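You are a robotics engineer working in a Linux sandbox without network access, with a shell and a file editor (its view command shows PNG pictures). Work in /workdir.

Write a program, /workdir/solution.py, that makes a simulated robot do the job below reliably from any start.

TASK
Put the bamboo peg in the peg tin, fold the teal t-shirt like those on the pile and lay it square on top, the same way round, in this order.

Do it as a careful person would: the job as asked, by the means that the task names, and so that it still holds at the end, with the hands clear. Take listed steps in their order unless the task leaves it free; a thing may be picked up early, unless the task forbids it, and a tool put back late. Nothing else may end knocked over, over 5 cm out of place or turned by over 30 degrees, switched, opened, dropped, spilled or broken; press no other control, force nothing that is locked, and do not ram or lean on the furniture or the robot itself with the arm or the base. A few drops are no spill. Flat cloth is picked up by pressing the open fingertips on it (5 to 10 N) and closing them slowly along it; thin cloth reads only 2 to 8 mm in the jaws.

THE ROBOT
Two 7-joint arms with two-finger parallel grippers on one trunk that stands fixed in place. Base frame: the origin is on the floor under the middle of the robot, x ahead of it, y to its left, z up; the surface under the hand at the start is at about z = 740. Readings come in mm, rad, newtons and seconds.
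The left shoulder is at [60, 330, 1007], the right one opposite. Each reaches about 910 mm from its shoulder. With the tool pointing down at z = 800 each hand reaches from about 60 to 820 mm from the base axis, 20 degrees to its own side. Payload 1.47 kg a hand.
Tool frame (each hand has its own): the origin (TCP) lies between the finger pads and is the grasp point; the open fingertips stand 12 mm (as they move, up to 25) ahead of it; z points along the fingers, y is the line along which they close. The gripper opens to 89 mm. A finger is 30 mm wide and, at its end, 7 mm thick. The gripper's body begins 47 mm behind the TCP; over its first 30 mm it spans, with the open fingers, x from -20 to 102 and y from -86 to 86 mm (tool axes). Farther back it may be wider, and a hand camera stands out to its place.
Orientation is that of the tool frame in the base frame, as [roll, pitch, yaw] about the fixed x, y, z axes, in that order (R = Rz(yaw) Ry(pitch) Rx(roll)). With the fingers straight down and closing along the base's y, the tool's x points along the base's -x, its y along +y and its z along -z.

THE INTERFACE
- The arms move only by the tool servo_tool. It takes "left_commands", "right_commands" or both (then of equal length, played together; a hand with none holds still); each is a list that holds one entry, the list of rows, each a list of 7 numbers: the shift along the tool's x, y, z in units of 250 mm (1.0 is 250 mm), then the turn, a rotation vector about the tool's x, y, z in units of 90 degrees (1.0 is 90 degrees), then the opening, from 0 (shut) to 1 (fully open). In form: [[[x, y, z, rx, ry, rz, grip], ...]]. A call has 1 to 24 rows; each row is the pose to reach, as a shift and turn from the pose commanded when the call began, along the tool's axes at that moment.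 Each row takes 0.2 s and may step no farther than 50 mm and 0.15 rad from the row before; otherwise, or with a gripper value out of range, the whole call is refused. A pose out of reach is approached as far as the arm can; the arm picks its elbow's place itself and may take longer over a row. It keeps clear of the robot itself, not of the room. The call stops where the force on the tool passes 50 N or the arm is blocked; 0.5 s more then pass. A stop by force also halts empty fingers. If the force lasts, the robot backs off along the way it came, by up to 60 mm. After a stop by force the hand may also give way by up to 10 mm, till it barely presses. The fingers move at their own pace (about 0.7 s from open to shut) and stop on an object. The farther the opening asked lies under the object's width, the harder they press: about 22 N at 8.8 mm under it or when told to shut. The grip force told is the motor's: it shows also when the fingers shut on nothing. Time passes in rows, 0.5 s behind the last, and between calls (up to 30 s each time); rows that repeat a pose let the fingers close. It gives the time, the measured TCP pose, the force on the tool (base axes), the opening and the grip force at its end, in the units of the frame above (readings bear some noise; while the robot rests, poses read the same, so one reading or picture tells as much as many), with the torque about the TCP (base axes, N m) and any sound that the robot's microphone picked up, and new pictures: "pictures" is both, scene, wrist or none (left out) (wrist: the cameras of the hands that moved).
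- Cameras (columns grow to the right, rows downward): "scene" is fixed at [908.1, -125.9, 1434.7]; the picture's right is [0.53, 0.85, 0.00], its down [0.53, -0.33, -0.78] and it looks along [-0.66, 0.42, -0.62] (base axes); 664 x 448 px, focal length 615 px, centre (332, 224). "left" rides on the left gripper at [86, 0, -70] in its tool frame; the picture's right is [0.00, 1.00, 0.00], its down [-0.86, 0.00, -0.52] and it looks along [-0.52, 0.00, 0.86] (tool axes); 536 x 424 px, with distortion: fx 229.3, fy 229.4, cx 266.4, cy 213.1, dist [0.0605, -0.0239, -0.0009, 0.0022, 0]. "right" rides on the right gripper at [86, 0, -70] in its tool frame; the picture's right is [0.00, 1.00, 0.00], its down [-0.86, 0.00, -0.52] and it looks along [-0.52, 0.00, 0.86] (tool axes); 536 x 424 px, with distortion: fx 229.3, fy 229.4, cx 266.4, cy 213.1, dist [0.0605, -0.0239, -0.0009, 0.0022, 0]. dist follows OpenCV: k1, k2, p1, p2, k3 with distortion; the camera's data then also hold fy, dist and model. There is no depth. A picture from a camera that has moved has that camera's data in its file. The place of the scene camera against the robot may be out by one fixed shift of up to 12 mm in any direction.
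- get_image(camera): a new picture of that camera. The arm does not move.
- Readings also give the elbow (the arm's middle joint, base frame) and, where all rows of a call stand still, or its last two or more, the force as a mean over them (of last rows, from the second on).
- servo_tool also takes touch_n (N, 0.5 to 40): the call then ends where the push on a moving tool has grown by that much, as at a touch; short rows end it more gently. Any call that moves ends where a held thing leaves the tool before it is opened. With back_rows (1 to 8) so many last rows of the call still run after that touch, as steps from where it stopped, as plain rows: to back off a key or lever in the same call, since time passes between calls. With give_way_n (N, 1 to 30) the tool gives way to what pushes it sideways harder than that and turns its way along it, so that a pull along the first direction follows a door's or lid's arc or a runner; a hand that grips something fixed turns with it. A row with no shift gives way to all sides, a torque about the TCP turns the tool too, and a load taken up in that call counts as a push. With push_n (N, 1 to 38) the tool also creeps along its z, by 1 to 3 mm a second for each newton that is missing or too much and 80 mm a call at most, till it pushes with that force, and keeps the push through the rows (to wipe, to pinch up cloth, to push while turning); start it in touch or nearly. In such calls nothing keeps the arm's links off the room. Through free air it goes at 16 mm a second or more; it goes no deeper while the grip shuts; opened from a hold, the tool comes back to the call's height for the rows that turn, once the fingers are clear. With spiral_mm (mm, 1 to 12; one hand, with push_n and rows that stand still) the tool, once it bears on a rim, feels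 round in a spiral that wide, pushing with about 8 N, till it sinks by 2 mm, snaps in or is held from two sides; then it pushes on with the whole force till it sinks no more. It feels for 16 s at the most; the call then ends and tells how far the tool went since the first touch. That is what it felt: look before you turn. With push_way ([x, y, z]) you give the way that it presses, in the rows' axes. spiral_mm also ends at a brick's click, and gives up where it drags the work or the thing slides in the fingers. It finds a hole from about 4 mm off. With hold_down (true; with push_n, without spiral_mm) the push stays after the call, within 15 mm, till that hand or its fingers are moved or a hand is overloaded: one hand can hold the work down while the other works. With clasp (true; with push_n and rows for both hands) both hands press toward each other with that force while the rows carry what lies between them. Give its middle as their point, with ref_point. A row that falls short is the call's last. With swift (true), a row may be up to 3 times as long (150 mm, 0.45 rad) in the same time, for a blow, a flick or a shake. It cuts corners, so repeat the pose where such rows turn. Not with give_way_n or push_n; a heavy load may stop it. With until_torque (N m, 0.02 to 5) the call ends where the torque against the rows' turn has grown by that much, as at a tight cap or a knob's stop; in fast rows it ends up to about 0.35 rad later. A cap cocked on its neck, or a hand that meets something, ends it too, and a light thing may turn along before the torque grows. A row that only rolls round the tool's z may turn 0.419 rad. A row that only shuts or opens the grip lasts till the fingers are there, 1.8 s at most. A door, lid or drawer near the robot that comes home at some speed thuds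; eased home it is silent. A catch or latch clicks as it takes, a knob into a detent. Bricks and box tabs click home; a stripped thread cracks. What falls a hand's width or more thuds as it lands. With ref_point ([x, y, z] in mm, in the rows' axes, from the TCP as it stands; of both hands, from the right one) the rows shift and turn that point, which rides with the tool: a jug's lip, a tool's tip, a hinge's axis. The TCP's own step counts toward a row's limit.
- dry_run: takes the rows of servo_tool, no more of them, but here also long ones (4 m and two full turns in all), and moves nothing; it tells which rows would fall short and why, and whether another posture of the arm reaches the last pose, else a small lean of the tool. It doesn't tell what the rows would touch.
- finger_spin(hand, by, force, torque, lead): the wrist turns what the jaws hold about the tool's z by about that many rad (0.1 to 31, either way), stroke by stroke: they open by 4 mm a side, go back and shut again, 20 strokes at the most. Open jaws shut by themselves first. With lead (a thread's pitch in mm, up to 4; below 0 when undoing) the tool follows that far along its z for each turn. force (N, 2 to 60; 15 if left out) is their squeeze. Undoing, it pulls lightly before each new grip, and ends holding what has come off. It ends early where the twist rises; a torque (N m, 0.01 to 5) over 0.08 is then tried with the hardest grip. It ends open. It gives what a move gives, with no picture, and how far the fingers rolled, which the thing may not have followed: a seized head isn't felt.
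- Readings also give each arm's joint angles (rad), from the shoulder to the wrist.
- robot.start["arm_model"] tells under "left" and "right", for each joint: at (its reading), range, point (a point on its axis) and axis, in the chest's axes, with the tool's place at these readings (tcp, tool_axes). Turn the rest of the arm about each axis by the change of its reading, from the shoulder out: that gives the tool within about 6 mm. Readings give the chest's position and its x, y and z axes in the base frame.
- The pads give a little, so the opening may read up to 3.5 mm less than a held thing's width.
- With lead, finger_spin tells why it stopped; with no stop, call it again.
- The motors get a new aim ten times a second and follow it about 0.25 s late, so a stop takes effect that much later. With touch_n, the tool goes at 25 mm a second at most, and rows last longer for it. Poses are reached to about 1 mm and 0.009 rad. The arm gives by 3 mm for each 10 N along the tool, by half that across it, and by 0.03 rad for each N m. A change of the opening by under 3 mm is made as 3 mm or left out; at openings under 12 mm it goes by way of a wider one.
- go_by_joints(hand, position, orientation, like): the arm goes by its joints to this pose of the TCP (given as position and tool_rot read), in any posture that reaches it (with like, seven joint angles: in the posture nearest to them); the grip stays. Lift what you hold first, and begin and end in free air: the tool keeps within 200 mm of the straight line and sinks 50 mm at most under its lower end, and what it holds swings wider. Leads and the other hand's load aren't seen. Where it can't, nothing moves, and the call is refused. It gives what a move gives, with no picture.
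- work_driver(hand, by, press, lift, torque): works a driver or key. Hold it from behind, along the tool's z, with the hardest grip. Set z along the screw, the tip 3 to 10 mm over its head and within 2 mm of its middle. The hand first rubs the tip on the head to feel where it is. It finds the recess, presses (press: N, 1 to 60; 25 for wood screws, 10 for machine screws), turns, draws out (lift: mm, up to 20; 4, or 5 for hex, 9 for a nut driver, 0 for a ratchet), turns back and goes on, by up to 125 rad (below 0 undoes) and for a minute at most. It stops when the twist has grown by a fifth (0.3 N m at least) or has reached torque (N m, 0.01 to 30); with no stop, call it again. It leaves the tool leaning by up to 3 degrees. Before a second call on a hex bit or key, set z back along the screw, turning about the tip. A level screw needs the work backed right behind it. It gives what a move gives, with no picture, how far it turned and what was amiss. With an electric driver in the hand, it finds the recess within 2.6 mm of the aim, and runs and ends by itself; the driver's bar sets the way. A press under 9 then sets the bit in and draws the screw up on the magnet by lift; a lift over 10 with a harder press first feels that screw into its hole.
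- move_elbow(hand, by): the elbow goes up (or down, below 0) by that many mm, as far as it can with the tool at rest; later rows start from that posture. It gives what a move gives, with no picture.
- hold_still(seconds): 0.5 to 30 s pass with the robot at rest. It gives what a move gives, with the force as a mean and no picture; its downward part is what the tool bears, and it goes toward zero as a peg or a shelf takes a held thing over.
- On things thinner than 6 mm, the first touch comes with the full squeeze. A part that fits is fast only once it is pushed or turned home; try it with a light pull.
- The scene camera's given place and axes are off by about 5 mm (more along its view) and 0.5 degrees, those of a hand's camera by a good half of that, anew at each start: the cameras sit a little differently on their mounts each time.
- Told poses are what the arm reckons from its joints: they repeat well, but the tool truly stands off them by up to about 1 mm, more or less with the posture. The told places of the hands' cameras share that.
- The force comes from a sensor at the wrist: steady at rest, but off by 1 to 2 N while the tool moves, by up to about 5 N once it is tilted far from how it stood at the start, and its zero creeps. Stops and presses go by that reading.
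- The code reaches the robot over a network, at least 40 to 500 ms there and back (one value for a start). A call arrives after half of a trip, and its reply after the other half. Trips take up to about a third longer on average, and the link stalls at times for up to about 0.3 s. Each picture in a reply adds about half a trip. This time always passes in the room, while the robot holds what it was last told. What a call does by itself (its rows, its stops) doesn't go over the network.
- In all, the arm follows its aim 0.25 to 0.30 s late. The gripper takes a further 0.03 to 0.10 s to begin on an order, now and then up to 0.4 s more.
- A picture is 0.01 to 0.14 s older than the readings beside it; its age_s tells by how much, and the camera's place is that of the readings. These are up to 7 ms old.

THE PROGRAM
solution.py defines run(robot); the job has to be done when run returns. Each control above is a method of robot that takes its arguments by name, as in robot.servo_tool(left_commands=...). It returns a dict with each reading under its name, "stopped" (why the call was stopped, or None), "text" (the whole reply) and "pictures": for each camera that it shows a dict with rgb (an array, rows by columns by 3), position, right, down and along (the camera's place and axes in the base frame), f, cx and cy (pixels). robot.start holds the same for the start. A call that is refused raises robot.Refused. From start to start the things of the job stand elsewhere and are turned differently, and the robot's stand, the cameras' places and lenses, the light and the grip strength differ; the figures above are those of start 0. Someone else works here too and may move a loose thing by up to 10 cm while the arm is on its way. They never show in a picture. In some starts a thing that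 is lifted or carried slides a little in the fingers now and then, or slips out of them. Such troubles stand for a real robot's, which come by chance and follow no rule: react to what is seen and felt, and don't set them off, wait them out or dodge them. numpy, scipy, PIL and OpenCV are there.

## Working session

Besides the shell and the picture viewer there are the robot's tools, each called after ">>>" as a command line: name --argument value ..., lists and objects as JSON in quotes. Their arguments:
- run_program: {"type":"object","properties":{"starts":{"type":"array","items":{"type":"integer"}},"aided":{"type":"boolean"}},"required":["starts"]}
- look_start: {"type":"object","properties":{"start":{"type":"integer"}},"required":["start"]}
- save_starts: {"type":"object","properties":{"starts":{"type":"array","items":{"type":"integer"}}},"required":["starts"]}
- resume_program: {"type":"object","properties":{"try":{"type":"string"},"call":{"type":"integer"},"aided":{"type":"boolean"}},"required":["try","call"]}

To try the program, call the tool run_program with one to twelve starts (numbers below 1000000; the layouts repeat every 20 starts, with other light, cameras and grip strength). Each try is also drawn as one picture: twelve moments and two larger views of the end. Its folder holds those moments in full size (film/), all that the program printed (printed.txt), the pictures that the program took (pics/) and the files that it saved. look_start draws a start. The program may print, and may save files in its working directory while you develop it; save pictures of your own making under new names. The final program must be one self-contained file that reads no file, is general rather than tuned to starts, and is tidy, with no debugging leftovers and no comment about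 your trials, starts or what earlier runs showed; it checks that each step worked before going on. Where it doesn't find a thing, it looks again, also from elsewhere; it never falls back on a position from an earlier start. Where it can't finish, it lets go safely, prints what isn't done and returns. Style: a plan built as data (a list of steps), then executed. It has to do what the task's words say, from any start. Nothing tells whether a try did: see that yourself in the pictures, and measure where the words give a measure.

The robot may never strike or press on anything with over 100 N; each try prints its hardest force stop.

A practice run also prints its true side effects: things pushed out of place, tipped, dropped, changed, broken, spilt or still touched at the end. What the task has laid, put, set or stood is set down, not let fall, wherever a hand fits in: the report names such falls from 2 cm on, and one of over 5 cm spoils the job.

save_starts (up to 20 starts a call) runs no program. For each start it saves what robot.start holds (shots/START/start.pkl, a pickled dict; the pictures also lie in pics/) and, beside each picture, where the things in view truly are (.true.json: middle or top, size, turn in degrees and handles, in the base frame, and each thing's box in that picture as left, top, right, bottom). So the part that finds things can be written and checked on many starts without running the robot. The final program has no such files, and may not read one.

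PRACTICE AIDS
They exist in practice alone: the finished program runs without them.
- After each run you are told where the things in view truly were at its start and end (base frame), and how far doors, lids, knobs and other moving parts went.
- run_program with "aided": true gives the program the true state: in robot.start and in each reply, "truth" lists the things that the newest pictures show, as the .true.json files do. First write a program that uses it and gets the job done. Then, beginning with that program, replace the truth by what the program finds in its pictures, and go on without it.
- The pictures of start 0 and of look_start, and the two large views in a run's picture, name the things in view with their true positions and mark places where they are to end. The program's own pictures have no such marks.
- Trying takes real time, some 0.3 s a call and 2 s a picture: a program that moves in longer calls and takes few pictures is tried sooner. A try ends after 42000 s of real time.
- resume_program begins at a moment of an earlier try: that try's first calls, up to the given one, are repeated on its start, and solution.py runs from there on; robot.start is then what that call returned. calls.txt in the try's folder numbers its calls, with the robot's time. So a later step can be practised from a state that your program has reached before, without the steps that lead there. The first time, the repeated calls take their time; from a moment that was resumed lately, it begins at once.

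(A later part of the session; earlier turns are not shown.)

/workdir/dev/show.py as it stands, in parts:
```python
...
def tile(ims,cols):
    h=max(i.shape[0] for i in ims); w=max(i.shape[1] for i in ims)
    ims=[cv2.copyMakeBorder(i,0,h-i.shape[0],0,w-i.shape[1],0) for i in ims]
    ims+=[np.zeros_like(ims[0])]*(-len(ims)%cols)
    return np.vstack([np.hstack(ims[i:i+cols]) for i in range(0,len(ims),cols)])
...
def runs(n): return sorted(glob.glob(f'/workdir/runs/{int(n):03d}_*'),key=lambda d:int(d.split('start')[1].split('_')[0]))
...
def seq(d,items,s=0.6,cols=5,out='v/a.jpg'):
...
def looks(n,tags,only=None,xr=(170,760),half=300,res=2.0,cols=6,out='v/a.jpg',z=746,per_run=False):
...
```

```bash
cd /workdir; for s in 120 121 122 124 128; do echo "=== $s"; grep -v "obs " runs/007_start$s/log.txt | cut -c1-190 | grep -E "shoulders_close|shup|lay2|fit|_close|_in\]|half\]|packet|place|profile|STOP|final|look1|lift|catch|lay1" ; done
```

```text
=== 120
6 [heap_close] t=20.7 wall=197 l:[340, 261, 1001] F[0.2, 0.7, -0.2] w70.9 r:[454, 24, 743] F[-0.3, 0.9, 5.1] w4.8 
7 [lift] t=26.5 wall=407 l:[340, 261, 1001] F[0.6, 0.7, -0.4] w70.9 r:[432, -9, 1313] F[-0.9, 1.0, -0.1] w4.8 
8 [lift] t=29.9 wall=539 l:[340, 261, 1001] F[0.5, 0.7, -0.1] w70.9 r:[430, -10, 1470] F[-2.4, 0.5, 0.9] w4.8 
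12 [catch] t=39.6 wall=819 l:[389, -7, 1011] F[0.3, 0.7, -0.2] w3.2 r:[430, -10, 1470] F[-2.1, 0.8, 1.3] w4.8 
14 [lay1] t=46.7 wall=1117 l:[303, 313, 761] F[-0.1, -2.9, 0.0] w3.2 r:[300, -140, 764] F[-0.2, 2.4, 0.0] w4.8 
16 [look1] t=52.1 wall=1192 l:[491, 218, 1150] F[-0.2, 0.1, 0.1] w88.8 r:[491, -80, 1150] F[-0.8, -0.1, 0.5] w88.8 
fit 0.095 [496.9 -96.  145.4] [-173.4 -276.9]
18 [shoulders_close] t=60.1 wall=1330 l:[525, 85, 742] F[1.0, -1.0, 4.8] w2.9 r:[340, -184, 744] F[2.1, -2.1, 10.5] w3.6 
19 [shup] t=65.4 wall=1555 l:[695, 233, 1107] F[-0.3, 0.1, -0.3] w2.9 r:[694, -94, 1101] F[0.7, -0.3, -0.7] w2.9 
20 [lay2] t=70.5 wall=1755 l:[321, 234, 750] F[0.1, -0.2, 0.5] w2.9 r:[322, -95, 749] F[-0.1, -0.2, 0.5] w2.9 
fit 0.172 [ 504.7 -187.    94.6] [-82.6 123.5]
25 [sleeve_close] t=85.4 wall=2033 l:[389, 278, 743] F[0.6, 2.9, 10.3] w3.6 r:[469, -282, 960] F[-0.4, -0.1, -0.1] w40.4 
26 [sleeve_in] t=88.3 wall=2159 l:[380, 47, 756] F[0.5, 0.5, -0.3] w3.2 r:[469, -282, 960] F[-0.8, -0.6, 0.0] w40.4 
29 [hem_close] t=97.4 wall=2334 l:[648, 206, 740] F[0.0, 0.0, 0.0] w0.0 r:[469, -282, 960] F[-0.8, -0.6, 0.0] w40.4 
30 [hem_in] t=100.3 wall=2410 l:[648, 117, 756] F[0.4, 0.3, -0.2] w0.0 r:[469, -282, 960] F[-0.3, -0.7, 0.0] w40.4 
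34 [sleeve_close] t=111.0 wall=2481 l:[470, 417, 960] F[-0.1, 0.1, -0.3] w40.0 r:[385, -141, 740] F[0.3, -2.2, 3.0] w0.0 
35 [sleeve_in] t=114.0 wall=2511 l:[470, 417, 960] F[0.1, 0.4, -0.2] w40.0 r:[382, 89, 759] F[-0.1, -1.2, 0.5] w0.0 
38 [hem_close] t=124.2 wall=2597 l:[470, 417, 960] F[-0.1, 0.1, -0.5] w40.0 r:[649, -72, 740] F[-0.3, -0.2, 1.3] w0.0 
39 [hem_in] t=126.5 wall=2615 l:[470, 417, 960] F[0.0, 0.3, -0.3] w40.0 r:[647, 19, 754] F[0.2, -1.1, -0.2] w0.0 
profile s 64.0 422.0 [(120, -162, 92), (190, -134, 100), (260, -119, 106), (330, -107, 142), (400, -95, 102)]
44 [hem2_close] t=142.7 wall=2742 l:[650, 163, 742] F[-0.1, 1.9, 5.2] w2.3 r:[469, -281, 960] F[-0.3, -0.9, -0.3] w40.0 
45 [hem2_in] t=145.1 wall=2810 l:[647, 88, 751] F[0.5, 0.1, 0.0] w2.3 r:[469, -281, 960] F[-0.6, -1.0, -0.3] w40.0 
profile s 64.0 416.0 [(120, -162, 92), (190, -138, 96), (260, -127, 98), (330, -125, 96), (400, -115, 86)]
49 [end_close] t=158.8 wall=2932 l:[631, 153, 742] F[-0.2, 0.7, 2.7] w4.4 r:[632, -26, 742] F[-1.7, -1.4, 4.3] w2.9 
50 [half] t=163.4 wall=3040 l:[349, 125, 766] F[-0.2, 0.3, 0.7] w4.4 r:[348, -56, 765] F[0.1, -0.7, -0.2] w2.9 
profile s 50.0 214.0 [(50, 62, 70), (120, -160, 100), (190, -132, 110)]
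54 [packet_pre] t=176.2 wall=3204 l:[469, 417, 960] F[0.0, 0.2, -0.1] w40.4 r:[316, 41, 756] F[0.0, -0.8, -0.6] w48.8 
55 [packet_close] t=178.8 wall=3306 l:[469, 417, 960] F[0.0, 0.4, -0.1] w40.4 r:[341, 42, 746] F[-2.4, -1.2, 7.8] w4.4 
56 [packetup] t=181.6 wall=3433 l:[469, 417, 960] F[0.1, 0.2, -0.2] w40.4 r:[433, 41, 931] F[0.0, -1.2, -1.2] w4.4 
59 [place] t=193.1 wall=3775 l:[432, 304, 960] F[0.3, 0.8, -0.5] w88.8 r:[423, -390, 807] F[-1.2, -0.9, 1.0] w4.4 
60 [place_rel] t=195.4 wall=3846 l:[432, 304, 960] F[0.2, 0.7, -0.6] w88.8 r:[471, -412, 887] F[-1.5, -0.7, 0.9] w43.9 
61 [final] t=200.0 wall=3884 l:[429, 45, 1000] F[0.0, 0.5, -0.1] w88.8 r:[411, -384, 1060] F[-0.3, -0.8, -0.6] w88.8 
=== 121
6 [heap_close] t=24.1 wall=352 l:[340, 260, 1001] F[-0.8, -0.1, 1.0] w70.9 r:[448, -79, 743] F[1.2, -0.1, 6.7] w4.8 
7 [lift] t=29.5 wall=571 l:[340, 260, 1001] F[-0.7, -0.1, 1.0] w70.9 r:[436, -10, 1312] F[0.1, 0.0, -0.7] w4.0 
8 [lift] t=32.7 wall=677 l:[340, 260, 1001] F[-0.5, -0.3, 0.7] w70.9 r:[431, -10, 1469] F[-0.1, 0.4, -0.9] w4.0 
10 [hangB] t=35.9 wall=777 l:[484, 259, 1001] F[-0.6, -0.4, 1.0] w70.9 r:[431, -10, 1469] F[-0.6, 0.2, -0.4] w4.0 STOP stopped in row 4 (left hand): the arm was blocked (hand on something o
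12 [catch] t=40.4 wall=950 l:[434, 46, 1001] F[-0.7, 0.0, 0.9] w2.9 r:[431, -10, 1469] F[-0.2, -0.1, -0.5] w4.0 
14 [lay1] t=46.7 wall=1197 l:[299, 250, 762] F[0.0, -2.2, -0.3] w2.9 r:[300, -219, 762] F[-0.4, 2.5, 0.1] w4.0 
16 [look1] t=51.7 wall=1284 l:[490, 146, 1151] F[0.1, -0.1, 0.3] w88.7 r:[491, -154, 1150] F[-0.2, 0.1, 0.1] w88.3 
fit 0.071 [ 503.  -177.6  143.2] [-172.7 -265. ]
18 [shoulders_close] t=58.2 wall=1422 l:[535, -15, 744] F[0.4, -1.0, 3.7] w3.2 r:[357, -253, 743] F[1.7, -1.0, 8.2] w3.2 
19 [shup] t=62.4 wall=1595 l:[695, 147, 1115] F[-0.3, -0.2, -0.4] w3.2 r:[695, -152, 1111] F[0.0, 0.2, 0.0] w2.9 
20 [lay2] t=66.3 wall=1746 l:[315, 145, 749] F[0.3, 0.4, 0.4] w3.2 r:[313, -153, 752] F[-0.2, 0.2, 0.5] w2.9 
fit 0.128 [242.6 -34.9   7.7] [-77.8 240.5]
25 [hem_close] t=79.7 wall=1970 l:[631, 159, 745] F[-0.3, 1.9, 7.8] w2.9 r:[472, -354, 960] F[-0.2, -0.4, 0.0] w39.5 
26 [hem_in] t=81.5 wall=2046 l:[639, 59, 750] F[0.0, 0.1, 0.5] w2.9 r:[472, -354, 960] F[-0.1, 0.0, 0.2] w39.5 
29 [sleeve_close] t=89.7 wall=2208 l:[360, 190, 742] F[0.2, 1.5, 6.4] w0.0 r:[472, -354, 960] F[-0.1, -0.3, 0.1] w39.5 
30 [sleeve_in] t=92.3 wall=2263 l:[387, -43, 756] F[0.2, 0.2, -0.5] w0.0 r:[472, -354, 960] F[-0.3, -0.2, 0.1] w39.5 
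34 [hem_close] t=104.7 wall=2351 l:[469, 345, 963] F[-0.3, 0.3, -0.1] w40.1 r:[666, -118, 740] F[-1.1, -0.5, 2.9] w0.0 
35 [hem_in] t=106.6 wall=2393 l:[469, 345, 963] F[0.1, -0.3, 0.0] w40.1 r:[653, -20, 756] F[0.2, 0.1, 0.7] w0.0 
38 [sleeve_close] t=116.5 wall=2496 l:[469, 345, 963] F[-0.1, -0.1, -0.2] w40.1 r:[413, -223, 740] F[0.3, -0.3, 0.2] w0.0 
39 [sleeve_in] t=118.9 wall=2511 l:[469, 345, 963] F[-0.1, 0.1, 0.0] w40.1 r:[382, 14, 760] F[0.4, 0.2, 0.3] w0.0 
profile s 7.0 422.0 [(50, -137, 112), (120, -179, 190), (190, -137, 189), (260, -130, 119), (330, -124, 95), (400, -99, 80)]
43 [end_close] t=132.1 wall=2635 l:[628, 62, 749] F[2.7, 0.2, 11.0] w4.4 r:[643, -57, 746] F[1.5, 0.0, 6.7] w4.0 
44 [half] t=135.8 wall=2747 l:[292, 37, 764] F[-0.4, -0.4, 0.5] w4.0 r:[308, -82, 766] F[0.3, -0.2, 0.6] w3.2 
profile s 14.0 243.0 [(50, -131, 110), (120, -177, 190), (190, -141, 187)]
48 [packet_pre] t=147.7 wall=2834 l:[469, 346, 960] F[0.0, -0.2, -0.1] w40.1 r:[290, -24, 757] F[-0.4, -0.1, 0.2] w66.9 
49 [packet_close] t=150.9 wall=2917 l:[469, 346, 960] F[0.1, -0.3, -0.1] w40.1 r:[326, -17, 746] F[0.6, 1.5, 9.5] w7.2 
50 [packetup] t=153.5 wall=2983 l:[469, 346, 960] F[-0.4, -0.2, -0.3] w40.1 r:[454, -2, 977] F[-0.3, -0.3, -0.9] w6.5 
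53 [place] t=165.3 wall=3359 l:[454, 259, 959] F[-0.6, -0.3, 0.5] w88.7 r:[430, -444, 807] F[0.8, -0.4, 0.2] w6.5 
54 [place_rel] t=167.2 wall=3431 l:[454, 259, 959] F[-0.5, -0.5, 0.9] w88.7 r:[501, -446, 887] F[0.1, -0.1, -0.5] w44.5 
55 [final] t=171.6 wall=3466 l:[430, -22, 1000] F[-0.4, -0.2, 0.2] w88.7 r:[402, -443, 1060] F[0.1, 0.2, -0.5] w88.7 
=== 122
6 [heap_close] t=20.4 wall=189 l:[340, 261, 1000] F[-1.1, 1.7, 0.1] w70.8 r:[453, 24, 742] F[-1.1, -0.1, 6.1] w4.4 
7 [lift] t=26.1 wall=388 l:[340, 261, 1000] F[-1.2, 1.6, 0.1] w70.8 r:[436, -9, 1313] F[0.3, 0.1, -0.7] w4.4 
8 [lift] t=29.5 wall=516 l:[340, 261, 1000] F[-0.7, 1.5, 0.0] w70.8 r:[429, -9, 1470] F[0.1, 0.0, -0.7] w4.4 
12 [catch] t=40.1 wall=865 l:[377, -30, 1008] F[-1.0, 1.6, 0.3] w2.7 r:[429, -9, 1470] F[-0.1, 0.0, -0.6] w4.4 
14 [lay1] t=47.5 wall=1159 l:[301, 316, 761] F[-0.1, -2.5, -0.4] w2.7 r:[302, -138, 763] F[-0.7, 2.9, -0.1] w4.4 
16 [look1] t=53.0 wall=1250 l:[490, 209, 1150] F[-0.1, 0.2, -0.2] w88.8 r:[490, -88, 1150] F[0.2, 0.2, -0.2] w88.4 
fit 0.073 [497.3 -87.5 142.1] [-173.6 -277. ]
18 [shoulders_close] t=59.9 wall=1365 l:[537, 109, 743] F[1.3, -1.4, 6.0] w4.4 r:[319, -172, 744] F[2.1, -2.0, 11.2] w1.7 
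19 [shup] t=64.3 wall=1510 l:[682, 239, 1097] F[-0.7, 0.1, -0.6] w3.1 r:[680, -116, 1092] F[-0.3, 0.2, 0.0] w0.0 
20 [lay2] t=68.2 wall=1656 l:[318, 237, 749] F[0.2, 0.1, 0.7] w3.1 r:[316, -119, 750] F[-0.4, 0.1, -0.1] w0.0 
fit 0.498 [649.9  71.9 158.1] [-111.8 -308.7]
25 [sleeve_close] t=83.1 wall=1859 l:[346, 283, 742] F[-0.5, 2.2, 8.1] w2.7 r:[470, -289, 960] F[-0.3, 0.1, 0.1] w39.9 
26 [sleeve_in] t=86.0 wall=1993 l:[339, 17, 758] F[0.2, 0.0, -0.1] w2.7 r:[470, -289, 960] F[-0.1, 0.2, -0.1] w39.9 
29 [hem_close] t=95.5 wall=2123 l:[632, 200, 740] F[-0.1, 0.1, 0.5] w0.0 r:[470, -289, 960] F[-0.1, -0.1, -0.1] w39.9 
30 [hem_in] t=98.3 wall=2130 l:[635, 101, 755] F[0.6, -0.4, -0.2] w0.0 r:[470, -289, 960] F[-0.2, 0.1, 0.0] w39.9 
34 [sleeve_close] t=108.8 wall=2153 l:[471, 410, 960] F[-0.1, 0.1, -0.4] w39.9 r:[344, -162, 740] F[-0.3, 0.0, -0.1] w0.0 
35 [sleeve_in] t=111.5 wall=2172 l:[471, 410, 960] F[0.0, 0.1, 0.1] w39.9 r:[344, 103, 760] F[-0.1, 0.0, 0.4] w0.0 
38 [hem_close] t=119.7 wall=2245 l:[471, 410, 960] F[-0.2, 0.3, -0.1] w39.9 r:[634, -82, 740] F[-1.4, -3.3, 5.2] w0.0 
39 [hem_in] t=122.5 wall=2253 l:[471, 410, 960] F[0.0, 0.3, 0.1] w39.9 r:[633, 20, 753] F[-0.4, -0.1, 0.2] w0.0 
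profile s 75.0 373.0 [(120, -39, 26), (190, -7, 164), (260, 34, 250), (330, 30, 246)]
=== 124
6 [heap_close] t=20.0 wall=204 l:[339, 260, 1001] F[0.2, 0.0, -0.3] w71.0 r:[458, 21, 742] F[-0.8, 0.0, 5.5] w4.0 
7 [lift] t=25.5 wall=395 l:[339, 260, 1001] F[0.4, -0.1, -0.2] w71.0 r:[434, -7, 1326] F[0.6, 0.0, -1.0] w3.6 
8 [lift] t=28.6 wall=505 l:[339, 260, 1001] F[0.3, 0.1, 0.0] w71.0 r:[429, -10, 1470] F[0.3, -0.6, -0.5] w3.6 
12 [catch] t=37.5 wall=769 l:[391, -65, 1005] F[0.4, -0.3, -0.2] w1.7 r:[429, -10, 1470] F[0.4, -0.4, -0.6] w3.6 
14 [lay1] t=45.0 wall=1079 l:[299, 425, 762] F[0.4, -2.5, 0.0] w1.7 r:[301, -35, 762] F[0.5, 1.7, 0.4] w3.6 
16 [look1] t=50.1 wall=1155 l:[492, 273, 1150] F[0.4, 0.1, -0.1] w88.8 r:[489, -26, 1151] F[0.1, 0.1, 0.4] w88.8 
fit 0.081 [164.4 118.8  -0.7] [-175.3 -292.7]
18 [shoulders_close] t=58.0 wall=1299 l:[285, 299, 744] F[3.2, 0.0, 8.8] w5.9 r:[346, -53, 743] F[2.2, -0.1, 6.1] w2.3 
19 [shup] t=62.2 wall=1517 l:[650, 334, 1095] F[0.8, -0.7, -0.9] w5.9 r:[674, -22, 1098] F[0.5, -0.3, -0.1] w2.3 
20 [lay2] t=66.1 wall=1692 l:[288, 310, 749] F[0.3, -0.4, 1.0] w5.9 r:[315, -50, 749] F[0.8, -0.1, 0.8] w2.3 
fit 0.117 [119.6 144.9 351. ] [ 187.9 -293.9]
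25 [sleeve_close] t=81.0 wall=1824 l:[339, 342, 740] F[0.5, 0.3, 0.1] w0.0 r:[469, -226, 961] F[0.5, -0.4, 0.4] w40.3 
26 [sleeve_in] t=83.7 wall=1855 l:[357, 106, 758] F[-0.1, 0.3, 1.1] w0.0 r:[469, -226, 961] F[0.1, -1.1, 0.2] w40.3 
29 [hem_close] t=92.8 wall=1969 l:[607, 290, 740] F[0.3, -0.5, 0.5] w0.0 r:[469, -226, 961] F[0.4, -0.7, 0.4] w40.3 
30 [hem_in] t=95.5 wall=1978 l:[614, 194, 755] F[0.6, -0.6, 0.2] w0.0 r:[469, -226, 961] F[0.2, -0.7, 0.4] w40.3 
34 [sleeve_close] t=106.1 wall=2114 l:[470, 475, 959] F[0.5, 0.0, -0.5] w39.9 r:[372, -70, 749] F[-2.0, 0.8, 18.8] w2.3 
35 [sleeve_in] t=109.4 wall=2272 l:[470, 475, 959] F[0.4, -0.1, -0.3] w39.9 r:[350, 159, 750] F[0.1, -0.9, 1.0] w2.3 
38 [hem_close] t=117.6 wall=2372 l:[470, 475, 959] F[0.7, 0.1, -0.6] w39.9 r:[626, 14, 740] F[0.6, -1.8, 2.9] w0.0 
39 [hem_in] t=119.7 wall=2381 l:[470, 475, 959] F[0.6, 0.0, -0.5] w39.9 r:[620, 112, 752] F[0.9, -0.6, 0.5] w0.0 
profile s 24.0 360.0 [(50, -77, 100), (120, -84, 212), (190, -97, 121), (260, -144, 104), (330, -50, 83)]
=== 128
6 [heap_close] t=19.6 wall=185 l:[340, 260, 999] F[0.5, -0.2, -0.2] w70.7 r:[452, -81, 743] F[0.6, 0.0, 5.4] w4.9 
7 [lift] t=25.0 wall=360 l:[340, 260, 999] F[0.3, 0.1, 0.0] w70.7 r:[434, -11, 1326] F[0.3, 0.1, -0.3] w4.9 
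8 [lift] t=28.1 wall=469 l:[340, 260, 999] F[0.4, -0.2, 0.0] w70.7 r:[429, -10, 1470] F[0.0, 0.5, -0.4] w4.3 
10 [hangB] t=32.1 wall=593 l:[470, 257, 1000] F[0.3, -0.3, 0.0] w70.7 r:[429, -10, 1470] F[0.3, 0.2, -0.2] w4.3 STOP stopped in row 4 (left hand): the arm was blocked (hand on something o
12 [catch] t=37.5 wall=726 l:[365, 10, 1000] F[0.3, -0.2, 0.0] w3.5 r:[429, -10, 1470] F[0.3, 0.2, -0.4] w4.3 
14 [lay1] t=44.3 wall=1029 l:[301, 193, 761] F[0.1, -2.3, -0.1] w3.5 r:[298, -275, 762] F[-0.1, 2.7, 0.2] w4.9 
16 [look1] t=49.5 wall=1091 l:[491, 91, 1150] F[0.1, 0.0, 0.3] w88.8 r:[491, -209, 1149] F[-0.1, 0.2, 0.0] w88.8 
fit 0.06 [ 493.2 -219.7  143.8] [-175.8 -260.4]
18 [shoulders_close] t=56.8 wall=1191 l:[526, -40, 743] F[1.1, -0.9, 4.6] w3.2 r:[333, -305, 743] F[1.5, -1.3, 7.7] w2.7 
19 [shup] t=61.0 wall=1346 l:[683, 134, 1108] F[0.2, 0.0, -0.2] w3.2 r:[705, -189, 1104] F[-0.1, 0.2, -0.2] w2.7 
20 [lay2] t=65.7 wall=1514 l:[312, 108, 747] F[0.2, 0.3, 0.3] w3.2 r:[334, -218, 750] F[0.3, 0.4, 0.1] w2.7 
21 [direct_in] t=68.1 wall=1602 l:[321, -21, 787] F[-1.4, 3.5, 2.7] w3.2 r:[334, -218, 750] F[1.2, -3.4, -2.5] w2.7 
24 [direct_in] t=75.5 wall=1906 l:[469, 289, 963] F[0.1, -0.1, -0.2] w40.0 r:[324, -77, 762] F[-0.6, -1.4, 5.7] w2.7 
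profile s 47.0 414.0 [(50, -61, -3), (120, -80, 126), (190, -79, 107), (260, -110, 138), (330, -121, 171), (400, -119, 162)]
29 [hem_close] t=90.0 wall=2109 l:[639, 108, 743] F[0.5, 1.3, 4.7] w3.5 r:[472, -410, 961] F[-0.4, 0.2, 0.1] w40.5 
30 [hem_in] t=92.7 wall=2198 l:[643, 17, 750] F[-0.4, 0.1, 0.8] w4.1 r:[472, -410, 961] F[-0.2, 0.0, -0.1] w40.5 
34 [hem_close] t=104.5 wall=2353 l:[470, 289, 960] F[-0.2, -0.3, -0.2] w40.0 r:[657, -171, 741] F[-0.5, -2.1, 3.3] w0.0 
35 [hem_in] t=107.2 wall=2418 l:[470, 289, 960] F[-0.2, -0.1, -0.2] w40.0 r:[651, -79, 752] F[-0.1, -0.4, -0.2] w0.0 
profile s 47.0 424.0 [(50, -59, -3), (120, -80, 127), (190, -79, 106), (260, -106, 121), (330, -117, 109), (400, -115, 84)]
39 [end_close] t=120.9 wall=2557 l:[631, 16, 749] F[2.7, 0.0, 10.2] w4.9 r:[637, -103, 746] F[1.4, 0.2, 5.9] w2.4 
40 [half] t=125.2 wall=2692 l:[333, 33, 765] F[0.1, -0.1, 0.9] w4.3 r:[341, -87, 764] F[-0.3, 0.3, 0.3] w1.9 
profile s 56.0 254.0 [(120, -82, 127), (190, -109, 119)]
44 [packet_pre] t=135.8 wall=2789 l:[469, 289, 960] F[0.2, -0.2, 0.3] w40.5 r:[329, -42, 756] F[-0.2, 0.0, 0.3] w79.9 
45 [packet_close] t=139.4 wall=2922 l:[469, 289, 960] F[0.1, -0.2, 0.2] w40.5 r:[334, -38, 750] F[0.5, 1.4, 12.4] w13.2 
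46 [packetup] t=142.1 wall=3052 l:[469, 289, 960] F[-0.1, 0.2, -0.2] w40.5 r:[465, -31, 974] F[0.0, 0.3, -0.9] w12.4 
49 [place] t=153.2 wall=3674 l:[464, 232, 960] F[-0.3, -0.1, 0.0] w88.8 r:[437, -469, 812] F[-4.3, 0.6, 14.8] w10.8 
50 [place_rel] t=155.1 wall=3742 l:[464, 232, 960] F[0.0, -0.1, 0.3] w88.8 r:[475, -475, 887] F[-0.4, 0.3, 0.3] w44.8 
51 [final] t=158.7 wall=3780 l:[431, -36, 1001] F[0.1, 0.1, 0.0] w88.8 r:[394, -460, 1060] F[-0.3, 0.0, -0.2] w88.8 
```

```bash
cd /workdir; python3 -c "
import sys; sys.path.insert(0,'dev')
from show import *
looks(7,['look1','look2','look3','look3b','look4'],only=[120,121,124,126,128],per_run=True,cols=5,res=1.8)
"
```

```text
(no output)
```

View /workdir/v/a.jpg

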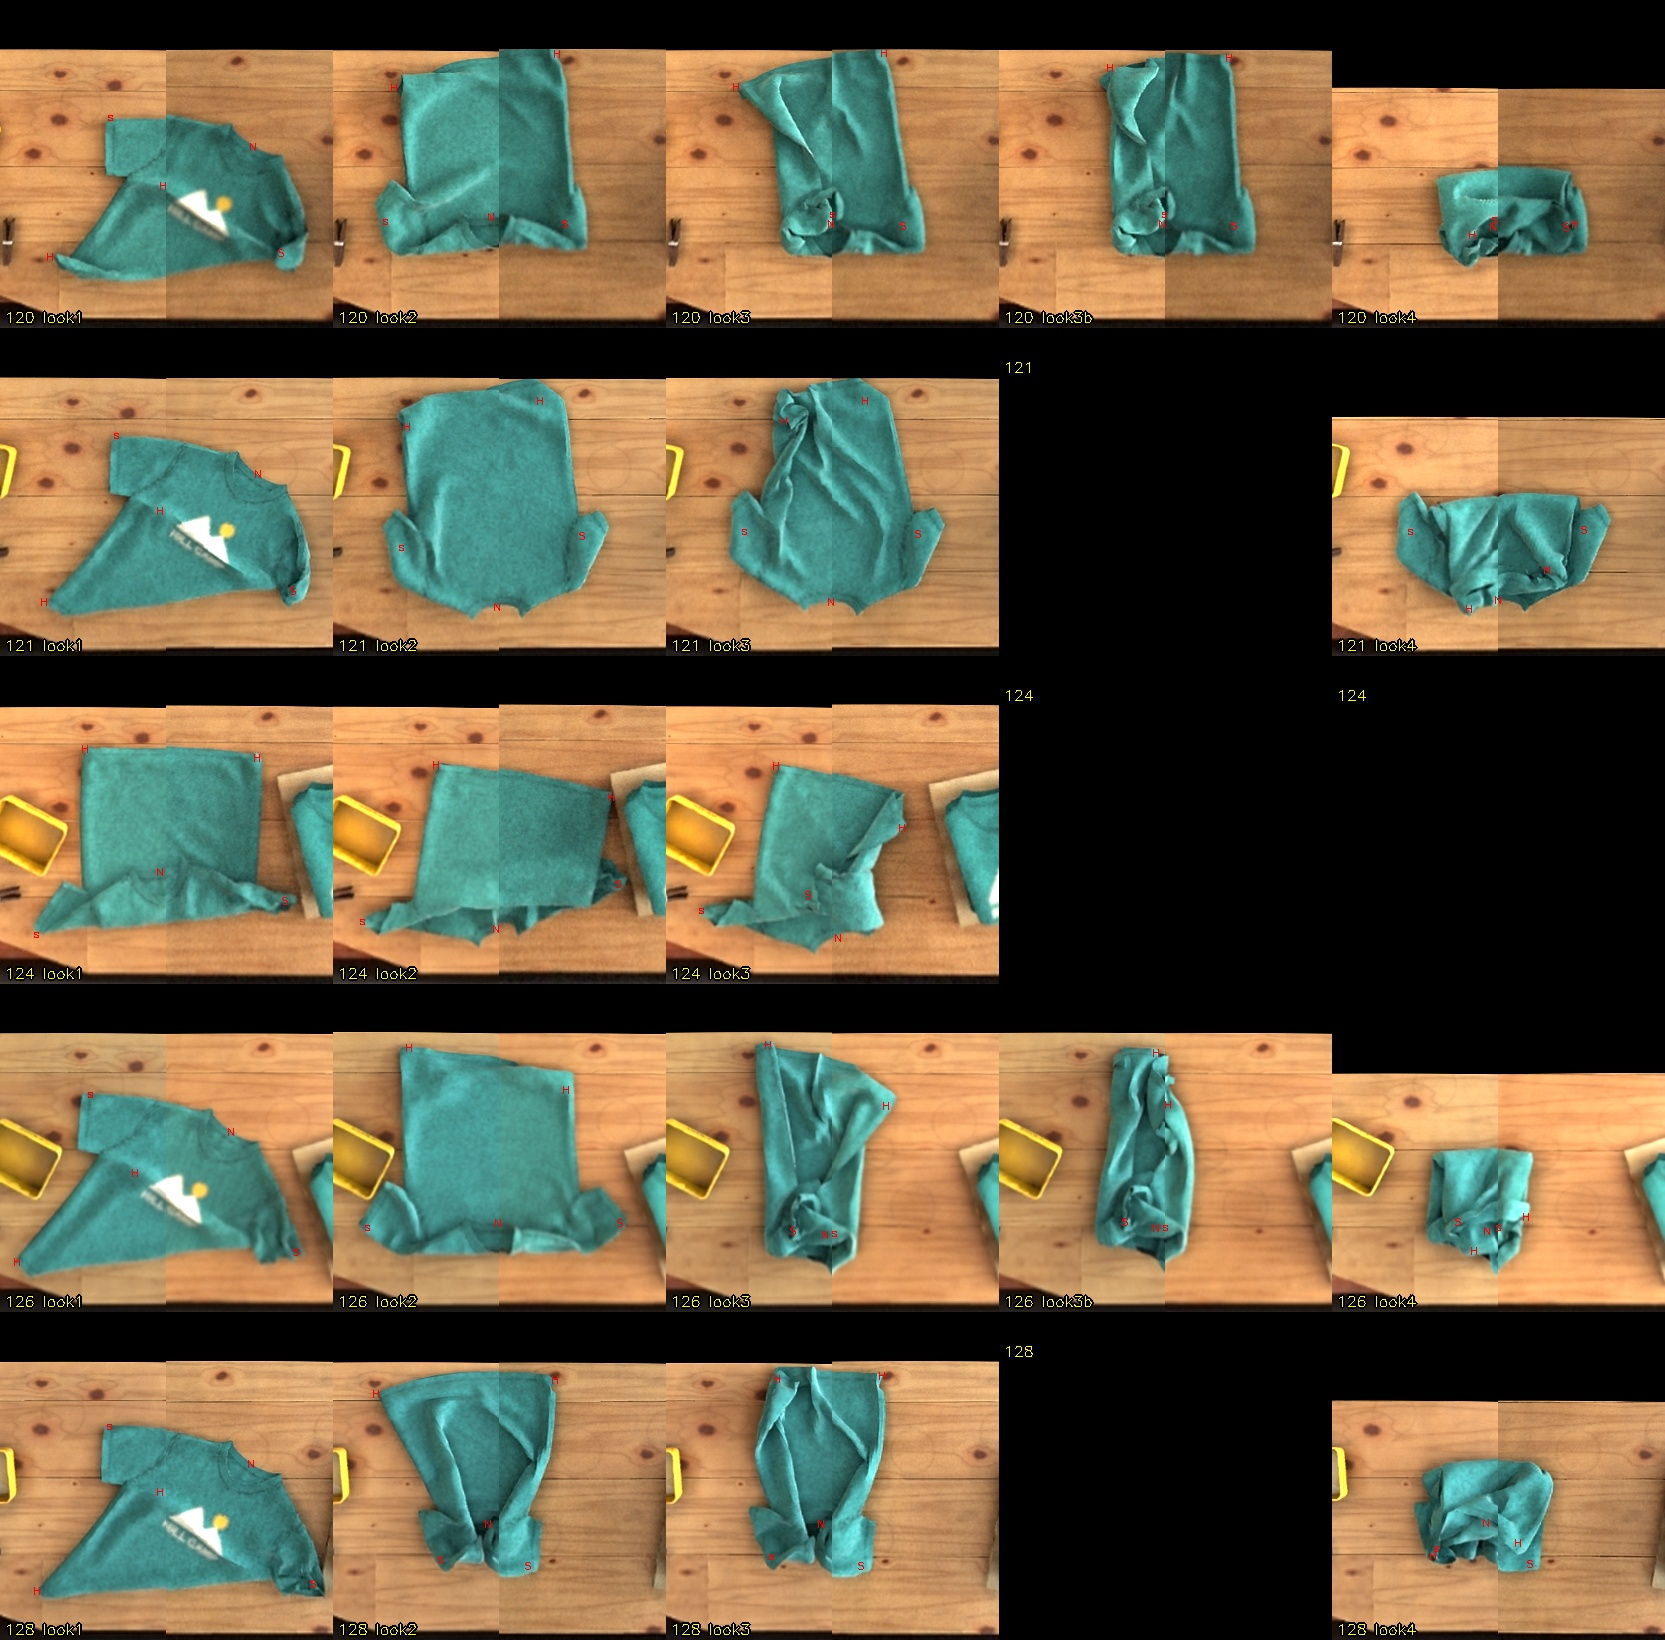

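```bash
cd /workdir; which gcc cc g++ clang tcc rustc go as ld; python3 -c "
import importlib
for m in ['numba','mujoco','torch','jax','cffi','llvmlite','warp','taichi','pybullet','cython']:
    print(m, importlib.util.find_spec(m) is not None)
"; ls -la --time-style=full-iso dev/e5.py solution.py runs/007_start120/log.txt runs/007_start120/*.png runs/006_start100/log.txt| head; tail -n 3 runs/007_start120/calls.txt; grep -h "wall" runs/007_start*/log.txt | sed 's/.*wall=\([0-9]*\).*/\1/' | sort -n | tail -1
python3 -c "
import sys; sys.path.insert(0,'dev')
from show import *
ims=[]
for d in runs(7):
    if d.endswith(('120','121','126','128','136')):
        x=seq(d,[('packet_close','scene'),('packetup','scene'),('watch','left'),('place','scene'),('final','right')],s=0.62,out=None); ims+=x+[np.zeros((10,10,3),'u1')]*(5-len(x))
cv2.imwrite('v/a.jpg',tile(ims,5))
"
```

```text
-rw-r--r-- 1 agent agent    5959 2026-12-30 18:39:22.157540365 +0000 dev/e5.py
-rw-r--r-- 1 agent agent    2635 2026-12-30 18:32:42.397525754 +0000 runs/006_start100/log.txt
-rw-r--r-- 1 agent agent 1498759 1970-01-01 00:00:00.000000000 +0000 runs/007_start120/film.png
-rw-r--r-- 1 agent agent   13192 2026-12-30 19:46:00.303496397 +0000 runs/007_start120/log.txt
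-rw-r--r-- 1 agent agent   32265 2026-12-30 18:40:08.337542053 +0000 solution.py
60 193.1 s servo_tool
61 195.4 s servo_tool
62 200.0 s servo_tool
3963which: no gcc in (/usr/local/sbin:/usr/local/bin:/usr/sbin:/usr/bin:/sbin:/bin)
which: no cc in (/usr/local/sbin:/usr/local/bin:/usr/sbin:/usr/bin:/sbin:/bin)
which: no g++ in (/usr/local/sbin:/usr/local/bin:/usr/sbin:/usr/bin:/sbin:/bin)
which: no clang in (/usr/local/sbin:/usr/local/bin:/usr/sbin:/usr/bin:/sbin:/bin)
which: no tcc in (/usr/local/sbin:/usr/local/bin:/usr/sbin:/usr/bin:/sbin:/bin)
which: no rustc in (/usr/local/sbin:/usr/local/bin:/usr/sbin:/usr/bin:/sbin:/bin)
which: no go in (/usr/local/sbin:/usr/local/bin:/usr/sbin:/usr/bin:/sbin:/bin)
which: no as in (/usr/local/sbin:/usr/local/bin:/usr/sbin:/usr/bin:/sbin:/bin)
which: no ld in (/usr/local/sbin:/usr/local/bin:/usr/sbin:/usr/bin:/sbin:/bin)
Traceback (most recent call last):
  File "<string>", line 4, in <module>
    print(m, importlib.util.find_spec(m) is not None)
             ^^^^^^^^^^^^^^
AttributeError: module 'importlib' has no attribute 'util'
```

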